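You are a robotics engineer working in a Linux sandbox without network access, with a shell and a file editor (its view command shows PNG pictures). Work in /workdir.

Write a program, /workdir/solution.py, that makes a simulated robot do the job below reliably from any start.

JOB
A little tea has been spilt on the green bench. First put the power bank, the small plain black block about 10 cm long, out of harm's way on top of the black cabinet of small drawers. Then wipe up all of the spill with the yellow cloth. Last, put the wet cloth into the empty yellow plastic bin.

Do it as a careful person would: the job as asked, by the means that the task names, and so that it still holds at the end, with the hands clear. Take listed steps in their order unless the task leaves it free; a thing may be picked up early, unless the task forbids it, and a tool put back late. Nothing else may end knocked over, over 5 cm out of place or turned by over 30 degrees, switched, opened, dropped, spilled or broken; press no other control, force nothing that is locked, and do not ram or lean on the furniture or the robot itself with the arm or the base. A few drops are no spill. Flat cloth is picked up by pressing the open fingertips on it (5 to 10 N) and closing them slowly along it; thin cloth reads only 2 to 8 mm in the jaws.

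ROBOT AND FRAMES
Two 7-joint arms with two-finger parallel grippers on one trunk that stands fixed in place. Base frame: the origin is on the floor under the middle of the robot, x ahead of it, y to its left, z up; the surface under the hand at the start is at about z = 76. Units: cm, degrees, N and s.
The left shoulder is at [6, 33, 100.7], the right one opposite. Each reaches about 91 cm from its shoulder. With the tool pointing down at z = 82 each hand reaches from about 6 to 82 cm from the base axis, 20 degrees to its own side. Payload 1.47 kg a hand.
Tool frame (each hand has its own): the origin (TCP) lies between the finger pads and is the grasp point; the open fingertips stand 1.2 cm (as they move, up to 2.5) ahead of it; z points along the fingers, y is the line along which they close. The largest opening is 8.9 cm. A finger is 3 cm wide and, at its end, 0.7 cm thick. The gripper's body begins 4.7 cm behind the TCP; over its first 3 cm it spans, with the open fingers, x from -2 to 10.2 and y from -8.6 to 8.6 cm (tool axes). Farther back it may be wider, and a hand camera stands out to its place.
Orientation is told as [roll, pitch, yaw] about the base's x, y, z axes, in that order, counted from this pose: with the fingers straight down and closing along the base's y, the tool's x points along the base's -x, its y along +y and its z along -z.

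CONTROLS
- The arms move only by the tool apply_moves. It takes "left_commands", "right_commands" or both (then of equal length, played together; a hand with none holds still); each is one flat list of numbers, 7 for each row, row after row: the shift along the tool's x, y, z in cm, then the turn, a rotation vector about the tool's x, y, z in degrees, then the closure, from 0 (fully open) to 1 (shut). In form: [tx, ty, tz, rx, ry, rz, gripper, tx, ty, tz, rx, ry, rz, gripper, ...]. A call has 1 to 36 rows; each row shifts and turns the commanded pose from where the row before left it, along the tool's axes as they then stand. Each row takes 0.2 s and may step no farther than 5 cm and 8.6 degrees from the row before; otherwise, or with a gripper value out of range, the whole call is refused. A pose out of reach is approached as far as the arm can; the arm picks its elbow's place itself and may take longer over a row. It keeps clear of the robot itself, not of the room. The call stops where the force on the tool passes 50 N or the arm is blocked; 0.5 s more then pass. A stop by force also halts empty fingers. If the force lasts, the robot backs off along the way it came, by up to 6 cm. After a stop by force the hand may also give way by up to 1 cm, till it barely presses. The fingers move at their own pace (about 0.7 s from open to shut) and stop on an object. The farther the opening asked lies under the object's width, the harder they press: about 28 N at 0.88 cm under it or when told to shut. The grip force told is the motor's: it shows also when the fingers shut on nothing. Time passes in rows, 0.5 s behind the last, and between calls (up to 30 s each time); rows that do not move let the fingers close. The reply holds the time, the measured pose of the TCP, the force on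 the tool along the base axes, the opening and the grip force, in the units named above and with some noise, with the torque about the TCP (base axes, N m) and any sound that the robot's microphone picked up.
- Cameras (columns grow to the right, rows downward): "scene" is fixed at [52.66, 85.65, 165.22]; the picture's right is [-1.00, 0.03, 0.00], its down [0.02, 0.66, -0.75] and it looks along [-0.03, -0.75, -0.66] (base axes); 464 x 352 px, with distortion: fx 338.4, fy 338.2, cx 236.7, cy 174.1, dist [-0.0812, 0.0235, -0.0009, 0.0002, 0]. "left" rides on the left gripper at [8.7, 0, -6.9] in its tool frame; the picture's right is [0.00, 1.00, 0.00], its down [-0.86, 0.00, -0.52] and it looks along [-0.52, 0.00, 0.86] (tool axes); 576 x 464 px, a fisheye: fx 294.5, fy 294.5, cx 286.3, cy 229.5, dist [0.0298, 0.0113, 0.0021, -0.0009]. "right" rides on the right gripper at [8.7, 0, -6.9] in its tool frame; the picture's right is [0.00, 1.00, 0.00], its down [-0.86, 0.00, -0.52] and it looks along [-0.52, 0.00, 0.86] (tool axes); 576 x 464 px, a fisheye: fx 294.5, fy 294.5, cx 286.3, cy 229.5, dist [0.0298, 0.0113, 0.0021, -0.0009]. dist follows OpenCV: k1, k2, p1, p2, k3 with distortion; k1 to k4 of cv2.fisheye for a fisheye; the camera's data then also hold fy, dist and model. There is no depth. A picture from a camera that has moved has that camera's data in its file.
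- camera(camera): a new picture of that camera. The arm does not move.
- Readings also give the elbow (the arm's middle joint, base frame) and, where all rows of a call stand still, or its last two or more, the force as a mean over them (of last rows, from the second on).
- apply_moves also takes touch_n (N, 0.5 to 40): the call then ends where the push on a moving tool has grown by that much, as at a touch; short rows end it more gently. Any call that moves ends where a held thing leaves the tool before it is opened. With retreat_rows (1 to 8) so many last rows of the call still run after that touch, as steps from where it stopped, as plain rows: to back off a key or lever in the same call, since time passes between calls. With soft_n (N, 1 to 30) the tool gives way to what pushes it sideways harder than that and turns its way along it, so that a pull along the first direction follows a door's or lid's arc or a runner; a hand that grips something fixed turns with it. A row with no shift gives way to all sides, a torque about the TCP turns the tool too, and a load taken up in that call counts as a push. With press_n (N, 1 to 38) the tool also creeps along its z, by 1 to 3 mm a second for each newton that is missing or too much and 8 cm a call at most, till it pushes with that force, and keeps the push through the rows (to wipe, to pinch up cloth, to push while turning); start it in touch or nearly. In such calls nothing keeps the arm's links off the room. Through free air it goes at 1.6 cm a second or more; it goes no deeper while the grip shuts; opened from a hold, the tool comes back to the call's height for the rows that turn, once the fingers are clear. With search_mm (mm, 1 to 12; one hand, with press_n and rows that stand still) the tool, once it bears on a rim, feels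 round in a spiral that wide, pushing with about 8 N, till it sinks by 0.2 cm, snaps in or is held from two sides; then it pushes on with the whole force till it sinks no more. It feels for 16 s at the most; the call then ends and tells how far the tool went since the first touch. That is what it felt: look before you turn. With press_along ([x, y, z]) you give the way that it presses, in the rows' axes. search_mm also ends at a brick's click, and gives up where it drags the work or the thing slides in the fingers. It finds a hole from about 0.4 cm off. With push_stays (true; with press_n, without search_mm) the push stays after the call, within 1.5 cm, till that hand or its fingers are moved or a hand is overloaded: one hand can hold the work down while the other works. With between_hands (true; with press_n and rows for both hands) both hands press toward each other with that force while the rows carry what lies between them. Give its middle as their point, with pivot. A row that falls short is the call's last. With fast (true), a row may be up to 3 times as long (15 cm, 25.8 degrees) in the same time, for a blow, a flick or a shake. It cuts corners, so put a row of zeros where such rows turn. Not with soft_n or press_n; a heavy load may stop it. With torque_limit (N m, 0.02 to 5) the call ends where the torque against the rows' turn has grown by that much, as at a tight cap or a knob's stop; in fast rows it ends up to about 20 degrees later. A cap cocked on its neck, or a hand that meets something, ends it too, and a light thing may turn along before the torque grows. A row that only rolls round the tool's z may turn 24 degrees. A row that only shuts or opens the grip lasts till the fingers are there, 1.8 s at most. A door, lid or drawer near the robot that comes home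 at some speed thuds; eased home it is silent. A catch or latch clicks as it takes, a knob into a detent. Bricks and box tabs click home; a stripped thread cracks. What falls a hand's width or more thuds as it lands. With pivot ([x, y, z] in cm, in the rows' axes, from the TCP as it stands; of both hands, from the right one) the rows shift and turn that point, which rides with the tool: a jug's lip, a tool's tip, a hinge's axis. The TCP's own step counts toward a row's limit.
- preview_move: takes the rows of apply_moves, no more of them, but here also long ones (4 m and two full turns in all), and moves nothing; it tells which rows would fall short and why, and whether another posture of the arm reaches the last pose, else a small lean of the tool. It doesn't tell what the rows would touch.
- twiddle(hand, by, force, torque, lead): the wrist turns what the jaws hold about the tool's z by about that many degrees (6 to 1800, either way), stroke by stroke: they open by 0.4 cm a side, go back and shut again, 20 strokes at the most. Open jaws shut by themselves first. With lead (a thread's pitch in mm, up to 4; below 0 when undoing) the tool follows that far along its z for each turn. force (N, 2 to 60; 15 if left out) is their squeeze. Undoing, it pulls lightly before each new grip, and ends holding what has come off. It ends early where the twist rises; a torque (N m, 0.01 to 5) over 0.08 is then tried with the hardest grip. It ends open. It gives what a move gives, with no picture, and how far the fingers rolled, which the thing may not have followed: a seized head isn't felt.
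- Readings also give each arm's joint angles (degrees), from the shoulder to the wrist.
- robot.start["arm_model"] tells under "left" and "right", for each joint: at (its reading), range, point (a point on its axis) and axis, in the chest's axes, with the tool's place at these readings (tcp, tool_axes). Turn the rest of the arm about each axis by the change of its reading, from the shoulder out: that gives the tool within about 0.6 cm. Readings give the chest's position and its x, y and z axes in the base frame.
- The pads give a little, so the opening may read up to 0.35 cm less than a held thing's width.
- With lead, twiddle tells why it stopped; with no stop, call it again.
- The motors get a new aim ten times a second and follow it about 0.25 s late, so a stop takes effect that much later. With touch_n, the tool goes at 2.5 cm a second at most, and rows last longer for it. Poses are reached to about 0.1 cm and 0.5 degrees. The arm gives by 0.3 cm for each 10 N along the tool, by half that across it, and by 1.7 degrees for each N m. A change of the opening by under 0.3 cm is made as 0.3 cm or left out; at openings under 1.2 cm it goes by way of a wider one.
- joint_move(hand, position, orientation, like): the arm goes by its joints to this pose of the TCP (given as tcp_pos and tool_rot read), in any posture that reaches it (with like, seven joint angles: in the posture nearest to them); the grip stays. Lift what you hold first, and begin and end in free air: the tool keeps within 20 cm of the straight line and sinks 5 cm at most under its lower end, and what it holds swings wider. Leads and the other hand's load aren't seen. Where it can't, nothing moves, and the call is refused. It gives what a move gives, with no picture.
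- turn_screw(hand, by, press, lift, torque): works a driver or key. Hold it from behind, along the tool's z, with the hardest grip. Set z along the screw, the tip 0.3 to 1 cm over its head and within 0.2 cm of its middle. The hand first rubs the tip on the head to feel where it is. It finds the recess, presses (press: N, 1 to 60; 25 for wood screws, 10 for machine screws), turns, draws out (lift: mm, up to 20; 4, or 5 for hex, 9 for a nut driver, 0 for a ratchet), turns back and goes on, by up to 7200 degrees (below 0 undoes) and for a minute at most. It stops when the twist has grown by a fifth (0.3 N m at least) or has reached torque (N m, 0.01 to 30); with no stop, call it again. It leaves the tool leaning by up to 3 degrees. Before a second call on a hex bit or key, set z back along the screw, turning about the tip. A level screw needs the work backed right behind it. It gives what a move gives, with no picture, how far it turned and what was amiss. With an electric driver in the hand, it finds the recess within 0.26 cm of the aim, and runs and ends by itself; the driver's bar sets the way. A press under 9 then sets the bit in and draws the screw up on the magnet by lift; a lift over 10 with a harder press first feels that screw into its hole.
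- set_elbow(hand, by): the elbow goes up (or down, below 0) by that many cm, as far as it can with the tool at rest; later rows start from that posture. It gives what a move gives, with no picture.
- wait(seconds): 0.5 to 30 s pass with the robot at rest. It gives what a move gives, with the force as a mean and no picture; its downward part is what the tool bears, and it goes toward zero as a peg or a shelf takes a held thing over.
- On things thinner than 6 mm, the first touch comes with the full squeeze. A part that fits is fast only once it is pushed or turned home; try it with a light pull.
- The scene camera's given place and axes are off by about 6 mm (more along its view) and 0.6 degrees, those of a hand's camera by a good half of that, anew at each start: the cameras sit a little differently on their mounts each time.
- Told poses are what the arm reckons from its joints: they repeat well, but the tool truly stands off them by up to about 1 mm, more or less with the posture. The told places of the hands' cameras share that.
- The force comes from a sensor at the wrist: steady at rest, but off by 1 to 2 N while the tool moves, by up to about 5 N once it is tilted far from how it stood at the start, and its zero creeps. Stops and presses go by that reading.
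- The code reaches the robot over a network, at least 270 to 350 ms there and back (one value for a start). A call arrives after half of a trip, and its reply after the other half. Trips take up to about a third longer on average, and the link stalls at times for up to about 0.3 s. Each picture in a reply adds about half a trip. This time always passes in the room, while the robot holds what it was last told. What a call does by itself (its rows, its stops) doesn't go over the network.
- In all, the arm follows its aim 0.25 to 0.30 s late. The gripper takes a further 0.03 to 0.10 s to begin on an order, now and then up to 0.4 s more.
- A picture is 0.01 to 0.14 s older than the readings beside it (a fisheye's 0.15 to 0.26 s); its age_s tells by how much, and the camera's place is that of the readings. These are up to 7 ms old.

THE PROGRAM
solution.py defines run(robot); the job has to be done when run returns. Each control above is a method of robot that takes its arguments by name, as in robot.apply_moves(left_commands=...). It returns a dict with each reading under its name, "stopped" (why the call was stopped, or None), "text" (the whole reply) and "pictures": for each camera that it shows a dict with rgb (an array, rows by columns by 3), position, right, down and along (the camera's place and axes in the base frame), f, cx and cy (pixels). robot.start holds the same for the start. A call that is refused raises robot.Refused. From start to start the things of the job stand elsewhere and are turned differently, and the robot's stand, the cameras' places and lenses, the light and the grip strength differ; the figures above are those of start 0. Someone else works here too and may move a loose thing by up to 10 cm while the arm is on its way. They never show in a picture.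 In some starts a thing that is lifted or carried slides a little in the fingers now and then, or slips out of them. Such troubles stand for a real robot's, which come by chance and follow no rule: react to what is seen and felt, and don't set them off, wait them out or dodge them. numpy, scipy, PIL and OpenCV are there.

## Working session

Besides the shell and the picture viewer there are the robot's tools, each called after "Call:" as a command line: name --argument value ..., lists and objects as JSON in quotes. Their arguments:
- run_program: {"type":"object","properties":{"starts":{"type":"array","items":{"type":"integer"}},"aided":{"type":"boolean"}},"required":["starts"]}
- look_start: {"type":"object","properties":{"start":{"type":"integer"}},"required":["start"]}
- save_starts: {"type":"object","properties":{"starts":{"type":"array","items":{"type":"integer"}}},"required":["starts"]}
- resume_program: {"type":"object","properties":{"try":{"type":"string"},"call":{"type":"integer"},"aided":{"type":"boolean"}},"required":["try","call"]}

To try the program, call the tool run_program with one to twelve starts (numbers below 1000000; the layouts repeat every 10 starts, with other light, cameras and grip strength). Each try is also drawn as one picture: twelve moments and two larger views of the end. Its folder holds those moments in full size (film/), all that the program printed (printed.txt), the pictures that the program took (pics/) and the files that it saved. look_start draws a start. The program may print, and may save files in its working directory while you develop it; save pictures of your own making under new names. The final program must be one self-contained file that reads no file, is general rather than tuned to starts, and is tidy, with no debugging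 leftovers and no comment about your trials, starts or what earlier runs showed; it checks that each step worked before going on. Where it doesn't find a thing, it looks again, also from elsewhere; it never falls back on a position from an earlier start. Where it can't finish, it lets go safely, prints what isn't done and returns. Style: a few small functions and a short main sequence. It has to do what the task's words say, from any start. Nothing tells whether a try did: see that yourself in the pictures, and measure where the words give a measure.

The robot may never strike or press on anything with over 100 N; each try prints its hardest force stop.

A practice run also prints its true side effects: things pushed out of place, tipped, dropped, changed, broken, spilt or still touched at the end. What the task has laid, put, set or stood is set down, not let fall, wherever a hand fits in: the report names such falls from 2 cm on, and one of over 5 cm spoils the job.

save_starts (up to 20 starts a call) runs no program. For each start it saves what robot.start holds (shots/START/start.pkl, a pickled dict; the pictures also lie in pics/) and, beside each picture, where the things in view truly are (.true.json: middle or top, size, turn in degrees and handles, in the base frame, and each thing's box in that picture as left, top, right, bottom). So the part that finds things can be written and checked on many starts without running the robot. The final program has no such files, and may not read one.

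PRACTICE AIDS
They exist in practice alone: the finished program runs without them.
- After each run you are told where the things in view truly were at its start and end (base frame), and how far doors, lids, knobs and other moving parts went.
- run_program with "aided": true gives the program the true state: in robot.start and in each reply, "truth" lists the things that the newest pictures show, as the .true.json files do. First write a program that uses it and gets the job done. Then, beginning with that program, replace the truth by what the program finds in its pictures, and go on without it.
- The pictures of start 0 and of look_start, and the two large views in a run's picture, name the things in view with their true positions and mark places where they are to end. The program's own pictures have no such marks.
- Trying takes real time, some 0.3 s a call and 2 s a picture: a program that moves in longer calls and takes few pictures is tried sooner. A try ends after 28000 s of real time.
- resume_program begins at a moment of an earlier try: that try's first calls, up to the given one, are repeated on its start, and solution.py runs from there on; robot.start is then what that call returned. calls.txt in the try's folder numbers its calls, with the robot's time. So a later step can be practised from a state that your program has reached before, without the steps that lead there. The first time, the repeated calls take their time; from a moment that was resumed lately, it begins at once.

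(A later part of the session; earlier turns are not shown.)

```bash
cd /workdir && wc -l dev/main.py && sed -n 1,420p dev/main.py
```

```text
1043 dev/main.py
"""Put the power bank on the drawer cabinet, wipe up the tea, and lay the cloth in the yellow bin.

Units are cm, degrees and N, in the robot's base frame. All seeing is done with the hand cameras:
each picture is laid out as a map of the bench plane, and boxes of known size are fitted to its colours.
The cabinet's top is in reach only for a hand that leans far forward, so the power bank is first laid
lengthwise on a free patch of bench, where it needs that, and then taken with the leaning hand.
"""
from collections import namedtuple
from contextlib import suppress
from functools import lru_cache, reduce
from itertools import product

import cv2
import numpy as np
from scipy.spatial.transform import Rotation

BENCH = 76.0
BANK_SIZE = (9.5, 5.0, 2.2)
BIN_SIZE = (23.5, 15.0, 12.5)
BIN_LIP = 6.5
CABINET_SIZE = (38.8, 14.8, 30.0)
CABINET_TOP = BENCH + CABINET_SIZE[2]
HANDLE_DEPTH = 1.5
CLUTTER_TOP = BENCH + 19.0

WIDE_OPEN = 8.9
BANK_OPENING = 7.8
SHUT = 0.12
ARM_LENGTH = 64.2

CELL = 0.2
ORIGIN = np.array([16.0, -50.0])
SHAPE = (450, 600)
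GRID = np.moveaxis(np.indices(SHAPE), 0, -1) * CELL + ORIGIN

Box = namedtuple("Box", "x y yaw size")
Pose = namedtuple("Pose", "x y z yaw pitch")
Plan = namedtuple("Plan", "score choice")


class Trouble(Exception):
    """A step did not go as planned."""


# ---------------------------------------------------------------- geometry

def heading(yaw):
    return np.array([np.cos(np.radians(yaw)), np.sin(np.radians(yaw))])


def wrap(angle, period=360):
    return (angle + period / 2) % period - period / 2


def apart(a, b):
    return np.hypot(a[0] - b[0], a[1] - b[1])


def in_work_area(place):
    return apart(place, (0, 0)) < 92 and abs(place[1]) < 56


def raised(pose, by):
    return pose._replace(z=pose.z + by)


def shifted(place, by):
    return place._replace(x=place.x + by[0], y=place.y + by[1])


def stoops(pose):
    """Whether the hand leans far forward below the cabinet's top, so that its wrist is bent backward."""
    return pose.pitch > 37 and pose.z < CABINET_TOP + 1


def is_near(a, b, distance, angle):
    change = np.abs(np.subtract(a, b))
    return np.linalg.norm(change[:3]) < distance and change[3:].max() < angle


def tool_axes(yaw, pitch, roll=0.0):
    """The tool's axes as columns. The camera is on the side away from yaw; a positive pitch raises it."""
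    return Rotation.from_euler("xyz", [roll, pitch, yaw], degrees=True).as_matrix() * [-1, 1, -1]


def to_base(pose, points):
    return points @ tool_axes(pose.yaw, pose.pitch).T + pose[:3]


def tip_reach(opening):
    """How far the fingertips stand ahead of the TCP."""
    return np.sqrt(5.5 ** 2 - (opening / 2 - 0.9) ** 2) - 3.0


def touching(spot, level, yaw, pitch):
    """The pose that sets the lowest part of the shut fingertips on a spot at that height."""
    tip = tool_axes(yaw, pitch) @ [-np.sign(pitch), 0, tip_reach(0)]
    return Pose(*([*spot, level] - tip), yaw, pitch)


def block(*spans):
    """Points at most 1.5 cm apart that fill a block, given by its spans along x, y and z."""
    return np.array(list(product(*(np.linspace(a, b, int(abs(b - a) / 1.5) + 2) for a, b in spans))))


def finger_parts(opening):
    """The palm, the fingers and their links, as blocks in the tool frame."""
    half = opening / 2
    parts = [block((-2.5, 2.5), (-5.2, 5.2), (-9, -4.7))]
    for side in (-1, 1):
        parts.append(block((-1.6, 1.6), (side * half, side * (half + 1.4)), (-2.5, tip_reach(opening))))
        parts.append(block((-1, 1), (side * half, side * (5.2 + 0.4 * opening)), (-8, -3.4)))
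    return parts


@lru_cache
def hand_points(opening):
    """The whole hand in the tool frame: fingers, housing, camera with its stalk, and the box opposite."""
    return np.vstack([*finger_parts(opening), block((-3.8, 3.8), (-5.2, 5.2), (-20, -10)),
                      block((3.8, 10.8), (-1.5, 1.5), (-12.5, -6.7)), block((-6, -3.3), (-1.6, 1.6), (-12.3, -8))])


HELD_CLOTH = block((-6, 6), (-3.6, 3.6), (2, 5.5))
NO_LOAD = np.empty((0, 3))


def corners(box, grow=0.0):
    along, across = heading(box.yaw) * (box.size[0] / 2 + grow), heading(box.yaw + 90) * (box.size[1] / 2 + grow)
    return np.array([[*(box[:2] + a * along + b * across), BENCH + c * box.size[2]]
                     for a, b, c in product((-1, 1), (-1, 1), (0, 1))])


def in_frame_of(box, points):
    return (points[..., :2] - box[:2]) @ np.array([heading(box.yaw), heading(box.yaw + 90)]).T


def box_distance(box, points):
    """Each point's distance from a box that stands on the bench; below 0 inside it."""
    beyond = np.column_stack([np.abs(in_frame_of(box, points)), points[:, 2] - BENCH]) - np.multiply(box.size, [.5, .5, 1])
    return np.linalg.norm(np.maximum(beyond, 0), axis=1) + np.minimum(beyond.max(1), 0)


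def bin_walls(box, thickness=0.7):
    """The bin's four walls; its yaw points to the low front."""
    length, width, height = box.size
    sides = zip((0, 90, 180, 270), (length, width) * 2, (width, length) * 2, (BIN_LIP, height, height, height))
    return [Box(*(box[:2] + heading(box.yaw + turn) * (depth - thickness) / 2), box.yaw + turn, (thickness, span, top))
            for turn, depth, span, top in sides]


# ---------------------------------------------------------------- maps of the bench plane

def distance_to(mask):
    return cv2.distanceTransform(np.uint8(~mask), cv2.DIST_L2, 5) * CELL


def value_at(chart, points):
    cells = np.clip(np.int32((points[..., :2] - ORIGIN) / CELL + 0.5), 0, np.subtract(SHAPE, 1))
    return chart[cells[..., 0], cells[..., 1]]


def without_lines(mask, width):
    size = int(width / CELL) | 1
    return cv2.morphologyEx(np.uint8(mask), cv2.MORPH_OPEN, np.ones((size, size), np.uint8)).view(bool)


def blobs(mask, least_area):
    """The connected patches of a map that cover at least that many square cm, the largest first."""
    _, labels, stats, _ = cv2.connectedComponentsWithStats(np.uint8(mask))
    areas = stats[:, cv2.CC_STAT_AREA] * CELL ** 2
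    return [labels == i for i in np.argsort(-areas) if i and areas[i] >= least_area]


def outline(mask):
    """The smallest flat box round a patch, with its longer side first."""
    (x, y), (length, width), yaw = cv2.minAreaRect(np.float32(GRID[mask]))
    return Box(x, y, yaw, (length, width, 0)) if length >= width else Box(x, y, yaw + 90, (width, length, 0))


def filled(points):
    """The map of the convex hull of points on the bench."""
    hull = cv2.convexHull(np.int32((points[:, :2] - ORIGIN)[:, ::-1] / CELL * 16))
    return cv2.fillConvexPoly(np.zeros(SHAPE, np.uint8), hull, 1, shift=4).view(bool)


# ---------------------------------------------------------------- seeing

def to_pixels(picture, points):
    """Where a fisheye picture shows points of the base frame."""
    axes = np.array([picture["right"], picture["down"], picture["along"]])
    x, y, z = np.moveaxis((points - picture["position"]) @ axes.T, -1, 0)
    radius = np.hypot(x, y) + 1e-9
    angle = np.arctan2(radius, z)
    scale = angle * np.polyval([*picture["dist"][::-1], 1], angle ** 2) / radius
    return np.float32(np.stack([picture["f"] * x * scale + picture["cx"], picture["fy"] * y * scale + picture["cy"]], -1))


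class View:
    """A hand camera's picture, laid out on the bench plane and sorted by colour."""

    def __init__(self, picture, own_parts):
        self.picture, self.eye = picture, np.array(picture["position"], float)
        blind = np.zeros(picture["rgb"].shape[:2], np.uint8)
        for part in own_parts:
            cv2.fillConvexPoly(blind, cv2.convexHull(np.int32(to_pixels(picture, part))), 1)
        lens = cv2.circle(np.zeros_like(blind), (int(picture["cx"]), int(picture["cy"])), int(1.1 * picture["f"]), 1, -1)
        self.clear = np.float32(lens & ~cv2.dilate(blind, np.ones((19, 19), np.uint8)))
        flat = self.laid_out(np.dstack([cv2.GaussianBlur(np.float32(picture["rgb"]), (0, 0), 0.8), self.clear]))
        rgb, self.seen = flat[..., :3], np.pad(flat[10:-10, 10:-10, 3] > 0.99, 10)

        r, g, b = np.moveaxis(rgb / (rgb[..., 1:2] + 10), -1, 0)
        self.light, self.gold = rgb[..., 1], g - b
        self.green = self.seen & (g - r > 0.27) & (g - b > 0.04)
        self.yellow = self.seen & (g - b > 0.43) & (g - r < 0.1) & (g - r > -0.45)
        self.grey = self.seen & ~self.green & (r - b < 0.17) & (r - b > -0.36) & (g - b < 0.24)

        warm = ~self.green & (r - b > 0.2)
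        olive = (g - b) - 0.36 * (g - r)
        olive -= np.median(olive[self.green]) if self.green.any() else 0
        self.olive = np.where(self.green & (distance_to(warm) > 1.2), olive, 0)
        surround = cv2.morphologyEx(self.light * self.seen, cv2.MORPH_CLOSE, np.ones((7, 7), np.uint8))
        self.cords = self.seen & (self.light < 0.9 * surround)
        top = sum(blobs(self.green, 100), np.zeros(SHAPE, bool))
        self.bench = filled(corners(outline(top))) if top.any() else top

    def laid_out(self, image, level=BENCH):
        return cv2.remap(image, to_pixels(self.picture, np.dstack([GRID, np.full(SHAPE, level)])), None, cv2.INTER_LINEAR)

    def edges(self, level):
        """A map at that height of how sharply the brightness changes; 1 is a clear edge."""
        shade = cv2.GaussianBlur(np.log(np.float32(self.picture["rgb"]).mean(2) + 15), (0, 0), 1.3)
        slope = cv2.dilate(np.hypot(*np.gradient(shade)), np.ones((3, 3), np.uint8))
        return self.laid_out(np.minimum(slope / 0.06, 1) * self.clear, level)

    def shadow(self, box, grow=0.0):
        """The part of the bench that a box covers or hides from this camera."""
        points = corners(box, grow)
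        stretch = (self.eye[2] - BENCH) / np.maximum(self.eye[2] - points[:, 2:], 1.0)
        return filled(self.eye[:2] + (points[:, :2] - self.eye[:2]) * stretch)

    def bin_shadow(self, box):
        return reduce(np.logical_or, map(self.shadow, bin_walls(box)), filled(corners(box)))


def weigh(pro, contra):
    return cv2.GaussianBlur(np.float32(pro) - np.float32(contra), (0, 0), 0.4 / CELL)


def refine(box, shadow, weights):
    """Shift and turn the box until its shadow covers the most weight."""
    def score(trial):
        return weights[shadow(trial)].sum()

    moves = [np.multiply(m, [1, 1, 120 / box.size[0]]) for m in product((-1, 0, 1), repeat=3) if 0 < np.abs(m).sum() < 3]
    top, step = score(box), 2.0
    while step > 0.05:
        before = top
        for move in moves:
            trial = Box(*(box[:3] + move * step), box.size)
            value = score(trial)
            if value > top:
                box, top = trial, value
        if top == before:
            step /= 2
    return top, box


def fit_boxes(size, view, pro, contra):
    """A box of that size for each large patch of its colour (pro), the best fit first."""
    weights = weigh(pro, contra)
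    nearer = 1 - min(size[2] / 2 / (view.eye[2] - BENCH), 0.25)
    fits = []
    for blob in blobs(pro, 0.4 * size[0] * size[1])[:6]:
        x, y = view.eye[:2] + (GRID[blob].mean(0) - view.eye[:2]) * nearer
        fits.append(max(refine(Box(x, y, yaw, size), view.shadow, weights) for yaw in (0, 45, 90, 135)))
    return [box for _, box in sorted(fits, reverse=True)]


def share(mask, region):
    return np.count_nonzero(mask & region) / max(np.count_nonzero(region), 1)


def find_cabinet(view):
    grey = view.grey & view.bench
    for box in fit_boxes(CABINET_SIZE, view, grey, view.green):
        if share(grey, view.shadow(box) & view.bench) > 0.7 and share(view.seen, filled(corners(box))) > 0.9:
            return box
    return None


def fit_bin(view, guesses, least_seen=0.45):
    """The bin, fitted from the best of some guesses, if enough of it is in view."""
    weights = weigh(view.yellow, view.seen & ~view.yellow)
    _, box = max(refine(guess, view.bin_shadow, weights) for guess in guesses)
    shadow = view.bin_shadow(box)
    return box if share(view.seen, shadow) > least_seen and share(view.yellow, shadow & view.seen) > 0.8 else None


def find_bin(view):
    for rough in fit_boxes(BIN_SIZE, view, view.yellow, view.seen & ~view.yellow):
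        box = fit_bin(view, [rough._replace(yaw=rough.yaw + turn) for turn in (0, 90, 180, 270)], least_seen=0.85)
        if box:
            return box
    return None


def find_bank(view, cabinet):
    """A plain, dark grey block of the right size with bare bench round it, within reach and seen from well above."""
    hidden = view.shadow(cabinet, grow=0.8)
    grey = without_lines(view.grey & view.bench & ~hidden, 1.0)
    for box in fit_boxes(BANK_SIZE, view, grey, view.green):
        shadow = view.shadow(box)
        ring = view.shadow(box, grow=2.0) & ~view.shadow(box, grow=0.7)
        open_ring = ring & view.seen & ~hidden & ~view.yellow
        whole = share(view.seen, shadow) > 0.75 and share(grey, shadow & view.seen) > 0.75
        alone = share(view.green, open_ring) > 0.88 and share(view.green, ring) > 0.4
        if whole and alone and in_work_area(box) and apart(box, view.eye) < view.eye[2] - BENCH:
            if 0.4 < np.median(view.light[shadow]) / np.median(view.light[ring & view.green]) < 1.3:
                return box
    return None


def find_bank_on_top(view, cabinet):
    """The bank on the cabinet. The two are of one colour, so it is known by an outline that is clear on all four sides."""
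    edges = view.edges(CABINET_TOP + BANK_SIZE[2])
    spots = GRID[filled(corners(cabinet._replace(size=np.subtract(CABINET_SIZE, [6, 0, 0]))))]
    ends = np.array([[-1, -1], [-1, 1], [1, 1], [1, -1]]) * np.subtract(BANK_SIZE[:2], 0.6) / 2
    sides = np.linspace(ends, np.roll(ends, 1, 0), 10)[1:-1]
    fits = []
    for yaw in range(0, 180, 3):
        clarity = value_at(edges, spots[:, None, None] + sides @ [heading(yaw), heading(yaw + 90)]).mean(1).min(1)
        fits.append((clarity.max(), Box(*spots[clarity.argmax()], yaw, BANK_SIZE)))
    clarity, box = max(fits)
    return box if clarity > 0.7 else None


def folds_in_bin(view, bin_box):
    """The area of the edges that show on the bin's floor, which is smooth when empty."""
    walls = reduce(np.logical_or, (view.shadow(wall, grow=1.5) for wall in bin_walls(bin_box)))
    return np.count_nonzero((view.edges(BENCH) > 0.7) & filled(corners(bin_box)) & ~walls) * CELL ** 2


def find_cloth(view, bin_box):
    """The largest patch of deep yellow outside the bin, with nothing but bench round it."""
    hidden = view.shadow(bin_box, grow=1.0)
    for blob in blobs(without_lines(view.yellow & view.bench & ~hidden, 0.6), 15):
        ring = (np.abs(distance_to(blob) - 1.8) < 0.8) & view.bench & ~hidden
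        box = outline(blob)
        if box.size[0] < 18 and np.median(view.gold[blob]) > 0.52 and share(view.green, ring) > 0.8:
            return box
    return None


def find_spill(view):
    """The map of the largest olive patch that lies on the open bench."""
    for blob in blobs(view.olive > 0.1, 3):
        if share(view.green, np.abs(distance_to(blob) - 2.0) < 1.0) > 0.7 and np.median(view.olive[blob]) > 0.13:
            return blob
    return None


# ---------------------------------------------------------------- hands

class Hand:
    """One arm. Its yaw is kept unwrapped, so that a turn goes the way that the wrist allows."""

    def __init__(self, robot, name):
        self.robot, self.name = robot, name
        self.side = 1 if name == "left" else -1
        self.shoulder = np.array([6.0, 33.0 * self.side, 100.7])
        self.rest = Pose(32, 46 * self.side, 120, 90 * self.side, 0)
        self.closure = 0.0
        self.load, self.taken_at = NO_LOAD, None
        self.read(robot.start)

    @property
    def loaded(self):
        return len(self.load) > 0

    def read(self, reply):
        self.roll, pitch, yaw = reply[self.name + "_tool_rot"]
        self.pose = self.unwound(Pose(*reply[self.name + "_tcp_pos"], yaw, pitch))
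        self.opening = reply[self.name + "_opening"]

    def bearing(self, place):
        return np.degrees(np.arctan2(place[1] - self.shoulder[1], place[0] - self.shoulder[0]))

    def unwound(self, pose):
        """The same pose, with its yaw as near as can be to the middle of the wrist's range."""
        middle = self.bearing(pose) + 168 * self.side
        return pose._replace(yaw=middle + wrap(pose.yaw - middle))

    def aligned(self, poses):
        """Poses of one yaw, all unwound like the first."""
        return [pose._replace(yaw=self.unwound(poses[0]).yaw) for pose in poses]

    def wrist(self, pose):
        """The two ends of the wrist link, which stands off the tool's axis toward the shoulder."""
        axis = tool_axes(pose.yaw, pose.pitch)[:, 2]
        outward = pose[:3] - self.shoulder
        outward -= axis * (outward @ axis)
        flange = pose[:3] - 24.7 * axis
        return np.array([flange, flange - 7.6 * outward / np.linalg.norm(outward)])

    def slack(self, pose):
        """How much farther the arm could stretch at this pose."""
        return ARM_LENGTH - np.linalg.norm(self.wrist(pose)[1] - self.shoulder)

    def reaches(self, pose):
        return self.slack(pose) >= 0 and abs(pose.yaw - self.bearing(pose) - 168 * self.side) < 162

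    def gate(self, pose):
        """The high pose from which the hand swings down to a stooping one, and back."""
        bearing = self.bearing(pose)
        return self.unwound(Pose(*(self.shoulder[:2] + 52 * heading(bearing)), CABINET_TOP + 7.5, bearing + 180, 35))

    def send(self, rows, **options):
        """Play rows of shift, turn and closure. Returns True if they were stopped."""
        for first in range(0, len(rows), 36):
            commands = [float(value) for row in rows[first:first + 36] for value in row]
```

```bash
cd /workdir && sed -n 420,780p dev/main.py
```

```text
            commands = [float(value) for row in rows[first:first + 36] for value in row]
            reply = self.robot.apply_moves(**{self.name + "_commands": commands}, **options)
            self.read(reply)
            if reply["stopped"]:
                return True
        return False

    def rows_along(self, goals, step):
        """Rows that lead through the goals, easing in and out on each leg."""
        poses = [np.array([*self.pose, self.roll])]
        for goal in goals:
            start, change = poses[-1], np.array([*goal, 0]) - poses[-1]
            count = int(max(np.linalg.norm(change[:3]) / step, np.linalg.norm(change[3:]) / 5.5)) + 1
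            poses += [start + change * t * t * (3 - 2 * t) for t in np.arange(1, count + 1) / count]
        rows = []
        for a, b in zip(poses, poses[1:]):
            inverse = tool_axes(*a[3:]).T
            turn = Rotation.from_matrix(inverse @ tool_axes(*b[3:])).as_rotvec(degrees=True)
            rows.append([*(inverse @ (b[:3] - a[:3])), *turn, self.closure])
        return rows

    def still(self, count):
        return [[0] * 6 + [self.closure]] * count

    def check(self, goal):
        """Make sure that the hand is at the goal and has kept its load."""
        if self.loaded and self.opening < SHUT:
            raise Trouble(f"the {self.name} hand has lost its load")
        if not is_near(self.pose, goal, 1.0, 3):
            raise Trouble(f"the {self.name} hand did not get to {np.round(goal, 1)}")

    def move(self, *goals, step=3.0):
        """Go through free air in straight lines."""
        self.send(self.rows_along(goals, step) + self.still(2))
        self.check(goals[-1])

    def swing(self, goal):
        """Go by the joints, to the posture with the elbow on top. Unlike rows, this never turns the wrist over."""
        bearing = self.side * self.bearing(goal)
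        posture = [-bearing, 0, 0, 128, 0, 0, self.side * goal.yaw - bearing - 180]
        try:
            self.read(self.robot.joint_move(hand=self.name, position=list(goal[:3]),
                                            orientation=[0, goal.pitch, wrap(goal.yaw)], like=posture))
        except self.robot.Refused as refusal:
            raise Trouble(refusal) from None
        self.check(goal)

    def feel(self, goal, force, step=0.5):
        """Go slowly toward the goal. Returns True if something was touched on the way."""
        return self.send(self.rows_along([goal], step) + self.still(2), touch_n=force)

    def grip(self, opening, rows=4, **options):
        closures = np.linspace(1 - self.opening / WIDE_OPEN, 1 - opening / WIDE_OPEN, rows + 1)[1:].clip(0, 1)
        self.closure = closures[-1]
        return self.send([[0] * 6 + [closure] for closure in closures] + self.still(3), **options)

    def release(self, opening, rows=4):
        self.grip(opening, rows)
        self.load = NO_LOAD

    def draw_back(self):
        """Come up off the bench, and take note if the fingers have shut on nothing."""
        self.feel(self.pose._replace(z=max(self.pose.z + 1, BENCH + 11)), force=10, step=1.0)
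        if self.opening < SHUT:
            self.load = NO_LOAD

    def view(self, reply, hide_load=True):
        parts = finger_parts(self.opening) + ([self.load] if self.loaded and hide_load else [])
        return View(reply["pictures"][self.name], [to_base(self.pose, part) for part in parts])

    def look(self, hide_load=True):
        return self.view(self.robot.camera(camera=self.name), hide_load)


# ---------------------------------------------------------------- the room

class Room:
    """What stands on the bench, and how the hands get round it."""

    def __init__(self, hands):
        self.hands = hands
        self.cabinet = self.bin = self.bank = self.cloth = self.spill = None
        self.clutter = self.litter = np.full(SHAPE, 100.0)
        self.wetted = np.zeros(SHAPE, bool)

    def note(self, view):
        """Take what this view shows of the things of the job."""
        self.cabinet = self.cabinet or find_cabinet(view)
        self.bin = find_bin(view) or self.bin
        self.spill = find_spill(view) if self.spill is None else self.spill
        if self.cabinet:
            self.sight_bank(view)
        if self.bin:
            self.sight_cloth(view)

    def sight_bank(self, view):
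        bank = find_bank(view, self.cabinet)
        self.bank = bank or self.bank
        return bank

    def sight_cloth(self, view):
        cloth = find_cloth(view, self.bin)
        self.cloth = cloth or self.cloth
        return cloth

    def chart(self, views):
        """Map the distance to all else on the bench: clutter stands up, litter includes cords and the bench's edge."""
        boxes = (self.cabinet, self.bin, self.bank)
        seen, green, cords, bench = np.any([(v.seen, v.green, v.cords, v.bench) for v in views], 0)
        things = np.all([np.any([v.shadow(box, 2) for box in boxes], 0) | ~v.seen for v in views], 0)
        other = seen & bench & ~green & ~things
        flat = filled(corners(self.cloth, 2)) | (distance_to(self.spill) < 1)
        edges = np.any([v.shadow(box, 1.2) for v in views for box in boxes], 0)
        self.clutter = distance_to(without_lines(other & ~flat & (distance_to(~bench) > 2), 2.6))
        self.litter = distance_to(sum(blobs(cords & ~edges & ~flat, 0.3), (other | ~seen) & ~flat | ~bench))

    def gap(self, points):
        """The least distance from any of the points to the cabinet, the bin's walls or the clutter."""
        if not (self.cabinet and self.bin):
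            return points[:, 2].min() - CABINET_TOP
        length, depth, height = CABINET_SIZE
        boxes = [self.cabinet._replace(size=(length, depth + 2 * HANDLE_DEPTH, height)), *bin_walls(self.bin)]
        clutter = np.maximum(value_at(self.clutter, points), points[:, 2] - CLUTTER_TOP)
        return min(clutter.min(), *(box_distance(box, points).min() for box in boxes))

    def clearance(self, hand, pose, opening=None, load=None):
        """The room that a hand, its wrist and its load have at a pose; below 0 also where it is out of reach."""
        if not hand.reaches(pose):
            return -10.0
        body = hand_points(round(hand.opening if opening is None else opening, 1))
        points = to_base(pose, np.vstack([body, hand.load if load is None else load]))
        return min(self.gap(points), self.gap(hand.wrist(pose)) - 5.5)

    def way(self, hand, goal):
        """The stops of the first way to the goal that keeps clear of everything, else of the clearest."""
        def least_room(stops):
            stops = np.array([hand.pose, *stops])
            return min(self.clearance(hand, Pose(*(a + (b - a) * t)))
                       for a, b in zip(stops, stops[1:]) for t in np.linspace(0, 1, 13)[1:])

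        start, ways = hand.pose, [[goal]]
        for height, back in product((0, 96, 106, 116), (0, 10, 20)):
            z = max(start.z, goal.z, height)
            over = [p._replace(x=max(p.x - back, min(p.x, 45)), z=z) for p in (start, goal)]
            ways += [[*over, goal], [over[0]._replace(z=start.z), *over, over[1]._replace(z=goal.z), goal]]
        enough = min(4.0, self.clearance(hand, start) - 0.3, self.clearance(hand, goal) - 0.3)
        way = next((w for w in ways if least_room(w) >= max(enough, 0.3)), None) or max(ways, key=least_room)
        if least_room(way) < 0:
            raise Trouble(f"no clear way for the {hand.name} hand to {np.round(goal, 1)}")
        return way

    def travel(self, hand, goal):
        """Go to the goal round all that stands about, and through the gates where the hand stoops."""
        if is_near(hand.pose, goal, 5, 20):
            return hand.move(goal)
        if stoops(hand.pose):
            hand.swing(hand.gate(hand.pose))
        if stoops(goal):
            hand.move(*self.way(hand, hand.gate(goal)))
            hand.swing(hand.gate(goal))
            return hand.swing(goal)
        return hand.move(*self.way(hand, goal))

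    def over_bench(self, pose):
        return value_at(self.litter, np.array(pose)) > 3

    def make_way_for(self, hand):
        for other in self.hands:
            if other is not hand:
                self.park(other)

    def park(self, hand):
        if apart(hand.pose, hand.rest) > 2:
            self.travel(hand, hand.rest)

    def search(self, hand, finder, what):
        """Look for a thing from where the hand is, then from elsewhere."""
        for pose in [None, *(pose for pose in lookouts(hand) if self.over_bench(pose) or not hand.loaded)]:
            if pose:
                self.travel(hand, pose)
            view = hand.look()
            self.bin = find_bin(view) or self.bin
            found = finder(view)
            if found is not None:
                return found
        raise Trouble(f"{what} is nowhere to be seen")

    def approach(self, hand, what, last_seen, finder, planner):
        """Look from above, come near and look again, until the thing stays put. Returns the pose to take it in."""
        self.make_way_for(hand)
        self.travel(hand, min(lookouts(hand)[:4], key=lambda pose: apart(pose, last_seen)))
        pose = None
        for _ in range(6):
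            before, pose = pose, best(planner(self.search(hand, finder, what)), "take " + what)
            self.travel(hand, raised(pose, 8))
            if before and is_near(before, pose, 2.5, 20):
                return pose
        raise Trouble(f"{what} does not stay in one place")


def lookouts(hand):
    """High poses from which a hand's camera looks over the bench."""
    places = ((50, 18, 180, 35), (36, 14, 180, 20), (52, 0, 180, 35), (54, 34, 180, 35), (40, 20, 270, 10), (40, 4, 90, 10),
              (48, -14, 180, 25))
    return [hand.unwound(Pose(x, y * hand.side, 118, yaw * hand.side, pitch)) for x, y, yaw, pitch in places]


def best(plans, what):
    plan = max(plans, key=lambda p: p.score, default=None)
    if plan is None:
        raise Trouble(f"there is no room to {what}")
    return plan.choice


def survey(robot, room):
    """Find all the things of the job, looking from more places until none is missing."""
    views = [hand.view(robot.start) for hand in room.hands]
    for hand, other in (room.hands, room.hands[::-1]):
        other.move(other.rest)
        for pose in lookouts(hand):
            hand.move(pose)
            views.append(hand.look())
            room.cabinet = room.cabinet or find_cabinet(views[-1])
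            for view in views:
                room.note(view)
            if all(thing is not None for thing in (room.cabinet, room.bin, room.bank, room.cloth, room.spill)):
                return room.chart(views)
    raise Trouble("not all the things of the job can be seen")


# ---------------------------------------------------------------- the power bank

def grasp_pose(hand, bank, yaw, pitch, slide=0.0, gap=0.25, floor=BENCH):
    """The pose that holds the bank by its long sides, with the fingertips that gap above its underside."""
    tilt = np.radians(pitch)
    x, y = bank[:2] + heading(yaw) * (slide + 0.65 * np.sin(tilt))
    z = floor + gap + tip_reach(BANK_SIZE[1]) * np.cos(tilt) + 1.5 * abs(np.sin(tilt))
    return hand.unwound(Pose(x, y, z, yaw, pitch))


def held_bank(pose, bank):
    return (corners(bank) - pose[:3]) @ tool_axes(pose.yaw, pose.pitch)


def cabinet_places(room, hand):
    """Poses in which this hand can set the bank down; a small lean and the top's middle are best."""
    cabinet = room.cabinet
    outward = wrap(cabinet.yaw + 90, 180)
    for lean, along, nearer in product((52, 55, 58), range(-14, 15), (0.2, 0.9, 1.6)):
        spot = cabinet[:2] + heading(cabinet.yaw) * along - heading(outward) * nearer
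        yaw = outward + np.clip(wrap(hand.bearing(spot) - outward), -15, 15)
        pose = grasp_pose(hand, Box(*spot, yaw, BANK_SIZE), yaw + 180, lean, floor=CABINET_TOP)
        if hand.slack(raised(pose, 3.5)) > 0.3:
            yield Plan(-lean / 3 - (along / 9) ** 2 - nearer, pose)


def floor_space(room, bank):
    """How far the bank and the fingers beside it are from anything that lies on the bench."""
    points = to_base(Pose(bank.x, bank.y, BENCH, bank.yaw, 0), block((-4, 4), (-4, 4), (0, 0)))
    flat = (room.cloth, outline(room.spill))
    return min(value_at(room.litter, points).min(), *(box_distance(box, points).min() for box in flat))


def leaning_grasps(room, hand, bank, lean):
    """Grasps from which the bank can go straight on to the cabinet."""
    bearing = hand.bearing(bank)
    for yaw in (bank.yaw, bank.yaw + 180):
        if abs(wrap(yaw - 180 - bearing)) < 20 and abs(bearing) < 35 and 52 < apart(bank, hand.shoulder) < 70:
            pose = grasp_pose(hand, bank, yaw, lean)
            load, halfway = held_bank(pose, bank), Pose(*np.mean([pose, hand.gate(pose)], 0))
            gap = min(floor_space(room, bank), *(room.clearance(hand, p, BANK_OPENING, load) for p in (pose, halfway)))
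            if gap > 2.5:
                yield Plan(gap, pose)


def steep_grasps(room, hand, bank):
    """Grasps from above, with the fingertips high enough to pass over a cord."""
    for flip, pitch, slide in product((0, 180), (0, -15, 15, 30), (0, -1, 1, -2, 2)):
        pose = grasp_pose(hand, bank, bank.yaw + flip, pitch, slide, gap=0.7)
        gap = min(room.clearance(hand, raised(pose, by), BANK_OPENING) for by in (0, 8))
        if gap > 0.3:
            yield Plan(min(gap, 3.5) - abs(pitch) / 60 - 0.3 * abs(slide) - abs(pose.yaw - hand.pose.yaw) / 1000, pose)


def resting_places(room, hand, lean):
    """Poses that lay the held bank on bare bench, pointing the way that the leaning hand needs."""
    offset = in_frame_of(room.bank._replace(yaw=hand.pose.yaw), np.array(hand.pose))
    for x, y in product(range(50, 74, 2), range(-40, 42, 2)):
        spot = Box(x, y, hand.bearing((x, y)), BANK_SIZE)
        if floor_space(room, spot) < 3.5 or not 56 < apart(spot, hand.shoulder) < 66:
            continue
        for grasp, flip in product(leaning_grasps(room, hand, spot, lean), (0, 180)):
            yaw = spot.yaw + flip
            pose = hand.unwound(Pose(*(spot[:2] + heading(yaw) * offset[0]), hand.pose.z, yaw, hand.pose.pitch))
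            gap = min(grasp.score, *(room.clearance(hand, raised(pose, by), BANK_OPENING) for by in (0, 8)))
            if gap > 3.5:
                yield Plan(min(gap, 6) - apart(spot, room.bank) / 30 - abs(pose.yaw - hand.pose.yaw) / 300, pose)


def pushes(room, hand, bank):
    """Strokes of the shut fingertips, square to one of the bank's sides, that bring it farther into the open."""
    for side, turn, pitch in product(range(4), range(0, 360, 30), (0, -15, 15, -30, 30)):
        way = heading(bank.yaw + 90 * side)
        behind = bank[:2] - way * (BANK_SIZE[side % 2] / 2 + 3)
        start = hand.unwound(touching(behind, BENCH + 0.7, bank.yaw + turn, pitch))
        end, goal = shifted(start, 12 * way), shifted(bank, 10 * way)
        gap = min(room.clearance(hand, pose) for pose in (raised(start, 8), start, shifted(start, 6 * way), end))
        space, beyond = room.gap(corners(goal)), room.gap(corners(shifted(goal, 15 * way)))
        if gap > 0.3 and space > room.gap(corners(bank)) - 1 and floor_space(room, goal) > 0:
            effort = (abs(pitch) + abs(wrap(turn, 90))) / 30
            yield Plan(min(gap, 2) + min(space, 8) + min(beyond, 8) / 4 - effort, (start, end, goal))


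def push_bank_out(room, hand):
    """Move the bank on where it lies too near something for the fingers to get round it."""
    hand.grip(0.0, rows=1)
    start, end, room.bank = best(pushes(room, hand, room.bank), "push the power bank out")
    room.travel(hand, raised(start, 8))
    hand.move(raised(start, 3))
    if not hand.feel(start, force=5):
        hand.feel(end, force=20)
    hand.draw_back()


def grip_bank(hand, bank):
    hand.grip(4.0)
    hand.grip(0.0, rows=1)
    if abs(hand.opening - BANK_SIZE[1]) > 0.6:
        hand.release(BANK_OPENING)
        raise Trouble("the fingers did not close on the power bank")
    hand.load, hand.taken_at = held_bank(hand.pose, bank), hand.pose


def take_bank(room, hand, lean):
    """Grip the bank with the leaning hand if it lies right for that, else from above."""
    def grasps(bank):
        return list(leaning_grasps(room, hand, bank, lean)) or list(steep_grasps(room, hand, bank))

    put_back(room, hand)
    if not grasps(room.bank) and not grasps(room.search(hand, room.sight_bank, "the power bank")):
        push_bank_out(room, hand)
    hand.release(BANK_OPENING, rows=1)
    pose = room.approach(hand, "the power bank", room.bank, room.sight_bank, grasps)
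    hand.move(raised(pose, 3.5))
    blocked = hand.feel(pose, force=6)
    now = find_bank(hand.look(), room.cabinet) or room.bank
    if blocked or apart(now, room.bank) > 1.5:
        raise Trouble("the power bank is not between the fingers")
    grip_bank(hand, room.bank)


def set_down(hand, pose):
    """Lower what is held until it rests at about that pose, let go and rise."""
    if not hand.feel(raised(pose, -1.5), force=5, step=0.3):
        raise Trouble("nothing bears what the hand sets down")
    hand.release(BANK_OPENING)
    hand.move(raised(hand.pose, 2.5), step=1.5)


def put_back(room, hand):
    """Set down what the hand may still hold, where it came from."""
```

```bash
cd /workdir && sed -n 780,1100p dev/main.py; cat dev/t17.py
```

```text
    """Set down what the hand may still hold, where it came from."""
    if hand.loaded:
        room.travel(hand, raised(hand.taken_at, 5))
        set_down(hand, hand.taken_at)
        hand.draw_back()


def turn_bank(room, hand, lean):
    """Lay the held bank where and how the leaning hand can take it."""
    pose = best(resting_places(room, hand, lean), "lay the power bank down")
    hand.move(raised(hand.pose, 5), step=1.5)
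    room.travel(hand, raised(pose, 5))
    room.bank = room.bank._replace(x=pose.x, y=pose.y)
    hand.move(raised(pose, 1.5))
    set_down(hand, pose)
    hand.draw_back()


def lay_bank_on_cabinet(hand, place):
    """Carry the bank up over the free bench, then low in over the cabinet, and set it down."""
    hand.move(raised(hand.pose, 5), step=1.5)
    hand.swing(hand.gate(hand.pose))
    hand.move(raised(place, 3.5))
    set_down(hand, place)


def cabinet_place(room, hand):
    return best(cabinet_places(room, hand), "reach the cabinet's top")


def put_bank_away(room, hand):
    place = cabinet_place(room, hand)
    for _ in range(3):
        take_bank(room, hand, place.pitch)
        if stoops(hand.pose):
            return lay_bank_on_cabinet(hand, place)
        turn_bank(room, hand, place.pitch)
    raise Trouble("the power bank cannot be laid so that the leaning hand takes it")


def move_bank_inward(room, hand, bank, place):
    """Take the bank where it juts out over the cabinet's edge, and set it down at its place."""
    yaw = place.yaw + wrap(bank.yaw - place.yaw, 180)
    pose = grasp_pose(hand, bank, yaw, place.pitch, gap=0.5, floor=CABINET_TOP)
    if abs(yaw - place.yaw) < 30 and hand.reaches(raised(pose, 4)):
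        hand.release(BANK_OPENING, rows=1)
        hand.move(raised(pose, 4))
        if not hand.feel(pose, force=4):
            grip_bank(hand, bank)
            hand.move(raised(pose, 1.2), raised(place, 1.5), step=1.0)
            set_down(hand, place)


def bank_on_top(room, hand):
    """Look for the bank from above its place, then from nearer the cabinet's edge."""
    place = cabinet_place(room, hand)
    for back in (3, 8):
        room.travel(hand, shifted(raised(place, 4.5), back * heading(place.yaw)))
        bank = find_bank_on_top(hand.look(), room.cabinet)
        if bank:
            return bank
    return None


def bank_is_on_cabinet(room, hand):
    bank = None if hand.loaded or hand.pose.z < CABINET_TOP else bank_on_top(room, hand)
    if bank and box_distance(room.cabinet, corners(bank)).max() > 0.8:
        move_bank_inward(room, hand, bank, cabinet_place(room, hand))
        bank = bank_on_top(room, hand)
    return bank is not None


# ---------------------------------------------------------------- the cloth

def bin_poses(room, hand):
    """Poses with the shut hand lengthwise in the bin and its fingertips just above the floor."""
    for flip, shift, pitch in product((0, 180), (1.7, 0.5, 3.0), (0, 12, -12)):
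        yaw = room.bin.yaw + flip
        pose = hand.unwound(Pose(*(room.bin[:2] + heading(yaw) * shift), BENCH + 4.2, yaw, pitch))
        gap = min(room.clearance(hand, raised(pose, by), 1.0, HELD_CLOTH) for by in (0, 8, 16))
        if gap > 0.3:
            yield Plan(min(gap, 1.7) - abs(pitch) / 50 - abs(shift - 1.7) / 10 - abs(pose.yaw - hand.pose.yaw) / 2000, pose)


def pinches(room, hand, cloth):
    """Poses that set the open fingertips on the cloth, square to its edges where there is room."""
    oblong = cloth.size[0] - cloth.size[1]
    for turn in range(0, 360, 15):
        pose = hand.unwound(Pose(cloth.x, cloth.y, BENCH + 1.6, cloth.yaw + turn, 0))
        gap = min(room.clearance(hand, raised(pose, by), WIDE_OPEN) for by in (0, 10))
        effort = abs(wrap(turn, 90)) / 30 + oblong * abs(wrap(turn, 180)) / 300 + abs(pose.yaw - hand.pose.yaw) / 1000
        if gap > 0.5:
            yield Plan(min(gap, 4) - effort, pose)


def take_cloth(room, hand):
    """Press the open fingertips on the cloth and shut them slowly."""
    hand.release(WIDE_OPEN, rows=1)
    pose = room.approach(hand, "the cloth", room.cloth, room.sight_cloth, lambda cloth: pinches(room, hand, cloth))
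    hand.move(raised(pose, 3))
    hand.feel(raised(pose, -1.5), force=4, step=0.3)
    if room.sight_cloth(hand.look()) and apart(room.cloth, pose) > 3:
        raise Trouble("the cloth is not under the fingers")
    hand.send(hand.still(5), press_n=7)
    for _ in range(6):
        if not hand.grip(0.0, rows=int(2.7 * hand.opening) + 1, press_n=7):
            break
    if not SHUT < hand.opening < 3.0:
        hand.release(WIDE_OPEN)
        raise Trouble("the fingers did not catch the cloth")
    hand.load, hand.taken_at = HELD_CLOTH, hand.pose
    hand.move(raised(hand.pose, 8), step=1.5)


def zigzag(hand, area, yaw, pitch, overrun):
    """Poses that drag the cloth broadside over an area, in lanes narrower than a fingertip."""
    extent = in_frame_of(Box(0, 0, yaw, None), GRID[area])
    low, high = extent.min(0) - overrun, extent.max(0) + overrun
    lanes = np.linspace(low[0], high[0], int(abs(high[0] - low[0]) / 1.6) + 2)
    ends = [(a, b) for i, a in enumerate(lanes) for b in (low[1], high[1])[::(-1) ** i]]
    return hand.aligned([touching(heading(yaw) * a + heading(yaw + 90) * b, BENCH + 0.5, yaw, pitch) for a, b in ends])


def wiping_paths(room, hand):
    """Zigzags over the spill, with a leaning hand or shorter strokes where room is scarce."""
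    for yaw, pitch, overrun in product(range(0, 360, 15), (0, -15, 15), product((1.0, -0.5, -1.9), (3.5, 1.0))):
        path = zigzag(hand, room.spill, yaw, pitch, overrun)
        rim = path + [Pose(*np.mean(pair, 0)) for pair in (path[:2], path[-2:])]
        gap = min(room.clearance(hand, p, load=NO_LOAD) for p in rim)
        if gap > 0.5 and room.clearance(hand, path[0]) > 0.3:
            space = min(value_at(room.litter, to_base(p, HELD_CLOTH)).min() for p in path)
            effort = len(path) / 8 + abs(pitch) / 10 + abs(path[0].yaw - hand.pose.yaw) / 300
            yield Plan(min(gap, 3) + min(space, 2) / 2 + 1.3 * overrun[0] + overrun[1] - effort, path)


def wipe_spill(room, hand):
    """One round of strokes, there and back."""
    if not hand.loaded:
        take_cloth(room, hand)
    path = best(wiping_paths(room, hand), "wipe")
    room.wetted |= distance_to(filled(np.array(path)) | room.spill) < 4
    room.travel(hand, raised(path[0], 4))
    hand.feel(raised(path[0], -1.5), force=3, step=0.4)
    hand.send(hand.still(3), press_n=6)
    for goal in path[1:] + path[-2::-1]:
        if hand.opening > SHUT:
            hand.send(hand.rows_along([goal._replace(z=hand.pose.z)], step=1.0), press_n=6)
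    hand.move(raised(hand.pose, 8), step=2.0)


def inspections(room, hand):
    """Series of poses from which the camera sees all the wetted area, strip by strip, past the hanging cloth."""
    for yaw in range(0, 360, 30):
        extent = in_frame_of(Box(0, 0, yaw, None), GRID[room.wetted])
        strips = int(np.ptp(extent[:, 0]) / 12) + 1
        middles = np.linspace(extent[:, 0].min(), extent[:, 0].max(), 2 * strips + 1)[1::2]
        spots = [heading(yaw) * (middle + 8.5) + heading(yaw + 90) * extent[:, 1].mean() for middle in middles]
        poses = hand.aligned([Pose(*spot, BENCH + 23, yaw, 0) for spot in spots])
        if all(room.clearance(hand, pose) > 2 for pose in poses):
            effort = strips / 4 + abs(poses[0].yaw - hand.pose.yaw) / 400
            yield Plan(np.mean([room.over_bench(pose) for pose in poses]) - effort, poses)


def spill_is_gone(room, hand):
    """Look at all that the cloth has passed over. Drops that are left become the spill."""
    if not hand.loaded or not room.wetted.any():
        return False
    drops, checked = np.zeros(SHAPE, bool), np.zeros(SHAPE, bool)
    for pose in best(inspections(room, hand), "look at the wiped place"):
        room.travel(hand, pose)
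        view = hand.look()
        drops = sum(blobs((view.olive > 0.07) & room.wetted, 0.12), drops)
        checked |= view.seen
    if drops.any():
        room.spill = drops
    return not drops.any() and share(checked, room.wetted) > 0.9


def look_into_bin(room, hand):
    """Hover over the bin, following it until it is where the plan has it. Returns the view from there."""
    for _ in range(5):
        pose = best(bin_poses(room, hand), "reach into the bin")
        room.travel(hand, Pose(*room.bin[:2], BENCH + 23, pose.yaw, 0))
        view, before = hand.look(hide_load=False), room.bin
        room.bin = fit_bin(view, [before]) or room.search(hand, lambda other: fit_bin(other, [room.bin]), "the bin")
        if apart(room.bin, hand.pose) < 2 and abs(wrap(room.bin.yaw - before.yaw)) < 6 and hand.pose.z < BENCH + 24:
            return view
    raise Trouble("the bin does not stay in one place")


def put_cloth_in_bin(room, hand):
    if not hand.loaded:
        take_cloth(room, hand)
    look_into_bin(room, hand)
    pose = best(bin_poses(room, hand), "reach into the bin")
    hand.move(raised(pose, 16))
    hand.feel(raised(pose, -1.5), force=4, step=0.6)
    if hand.pose.z > pose.z + 2:
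        hand.move(raised(pose, 17))
        raise Trouble("the hand met something on its way into the bin")
    hand.release(3.2, rows=8)
    hand.move(raised(hand.pose, 6), step=0.6)
    hand.move(raised(pose, 17), step=1.5)
    hand.release(WIDE_OPEN)


def cloth_is_in_bin(room, hand):
    if hand.loaded:
        return False
    view = look_into_bin(room, hand)
    return folds_in_bin(view, room.bin) > 2 and not find_cloth(view, room.bin)


# ---------------------------------------------------------------- the job

def bank_hand(room):
    """The nearer of the hands that reach the cabinet's top."""
    return min(room.hands, key=lambda hand: (not any(cabinet_places(room, hand)), apart(room.bank, hand.shoulder)))


def cloth_hand(room):
    """The hand that best reaches the cloth, the spill and the bin."""
    places = (room.cloth, room.bin, GRID[room.spill].mean(0))
    return min(room.hands, key=lambda hand: max(apart(place, hand.shoulder) for place in places))


def attempt(action, room, hand):
    try:
        return action(room, hand)
    except Trouble as trouble:
        print("trouble:", trouble)
        hand.draw_back()
        return None


def persist(step, is_done, room, hand, tries=15):
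    """Repeat a step until it is seen to have worked."""
    for _ in range(tries):
        attempt(step, room, hand)
        if attempt(is_done, room, hand):
            return
    raise Trouble(f"{tries} tries were not enough")


def run(robot):
    hands = [Hand(robot, "left"), Hand(robot, "right")]
    to_do = ["put the power bank on the cabinet", "wipe up the spill", "put the cloth in the bin"]
    room = Room(hands)
    try:
        survey(robot, room)
        persist(put_bank_away, bank_is_on_cabinet, room, bank_hand(room))
        to_do.pop(0)
        hand = cloth_hand(room)
        persist(wipe_spill, spill_is_gone, room, hand)
        to_do.pop(0)
        persist(put_cloth_in_bin, cloth_is_in_bin, room, hand)
        to_do.pop(0)
    except (Trouble, robot.Refused) as trouble:
        print("Stopped:", trouble)
    for hand in hands:
        with suppress(Trouble, robot.Refused):
            put_back(room, hand)
            room.park(hand)
    print("Not done: " + "; ".join(to_do) if to_do else "The job is done.")
from t11 import *
def one(d):
    room=room_of('../runs/'+d); hand=cloth_hand(room); out=[d,hand.name]
    hand.pose=best(pinches(room,hand,room.cloth),'x'); hand.opening=0.8; hand.load=HELD_CLOTH; b0=room.bin
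    for dx in (0,-1,-2,-3):
        room.bin=shifted(b0,(dx,0)); t0=time.time()
        plans=sorted(wiping_paths(room,hand),key=lambda p:-p.score)
        if plans:
            p=plans[0].choice; g=min(room.clearance(hand,q,load=NO_LOAD) for q in p)
            out.append('\n   dx %d: %d plans n%d %s..%s gap %.1f %.1fs'%(dx,len(plans),len(p),np.round(p[0]),np.round(p[-1][:2]),g,time.time()-t0))
        else: out.append('\n   dx %d none'%dx)
    return ' '.join(out)
if __name__=='__main__':
    for r in Pool(2).imap(one,['018_start26','019_start36','028_start46','019_start30']): print(r)
```

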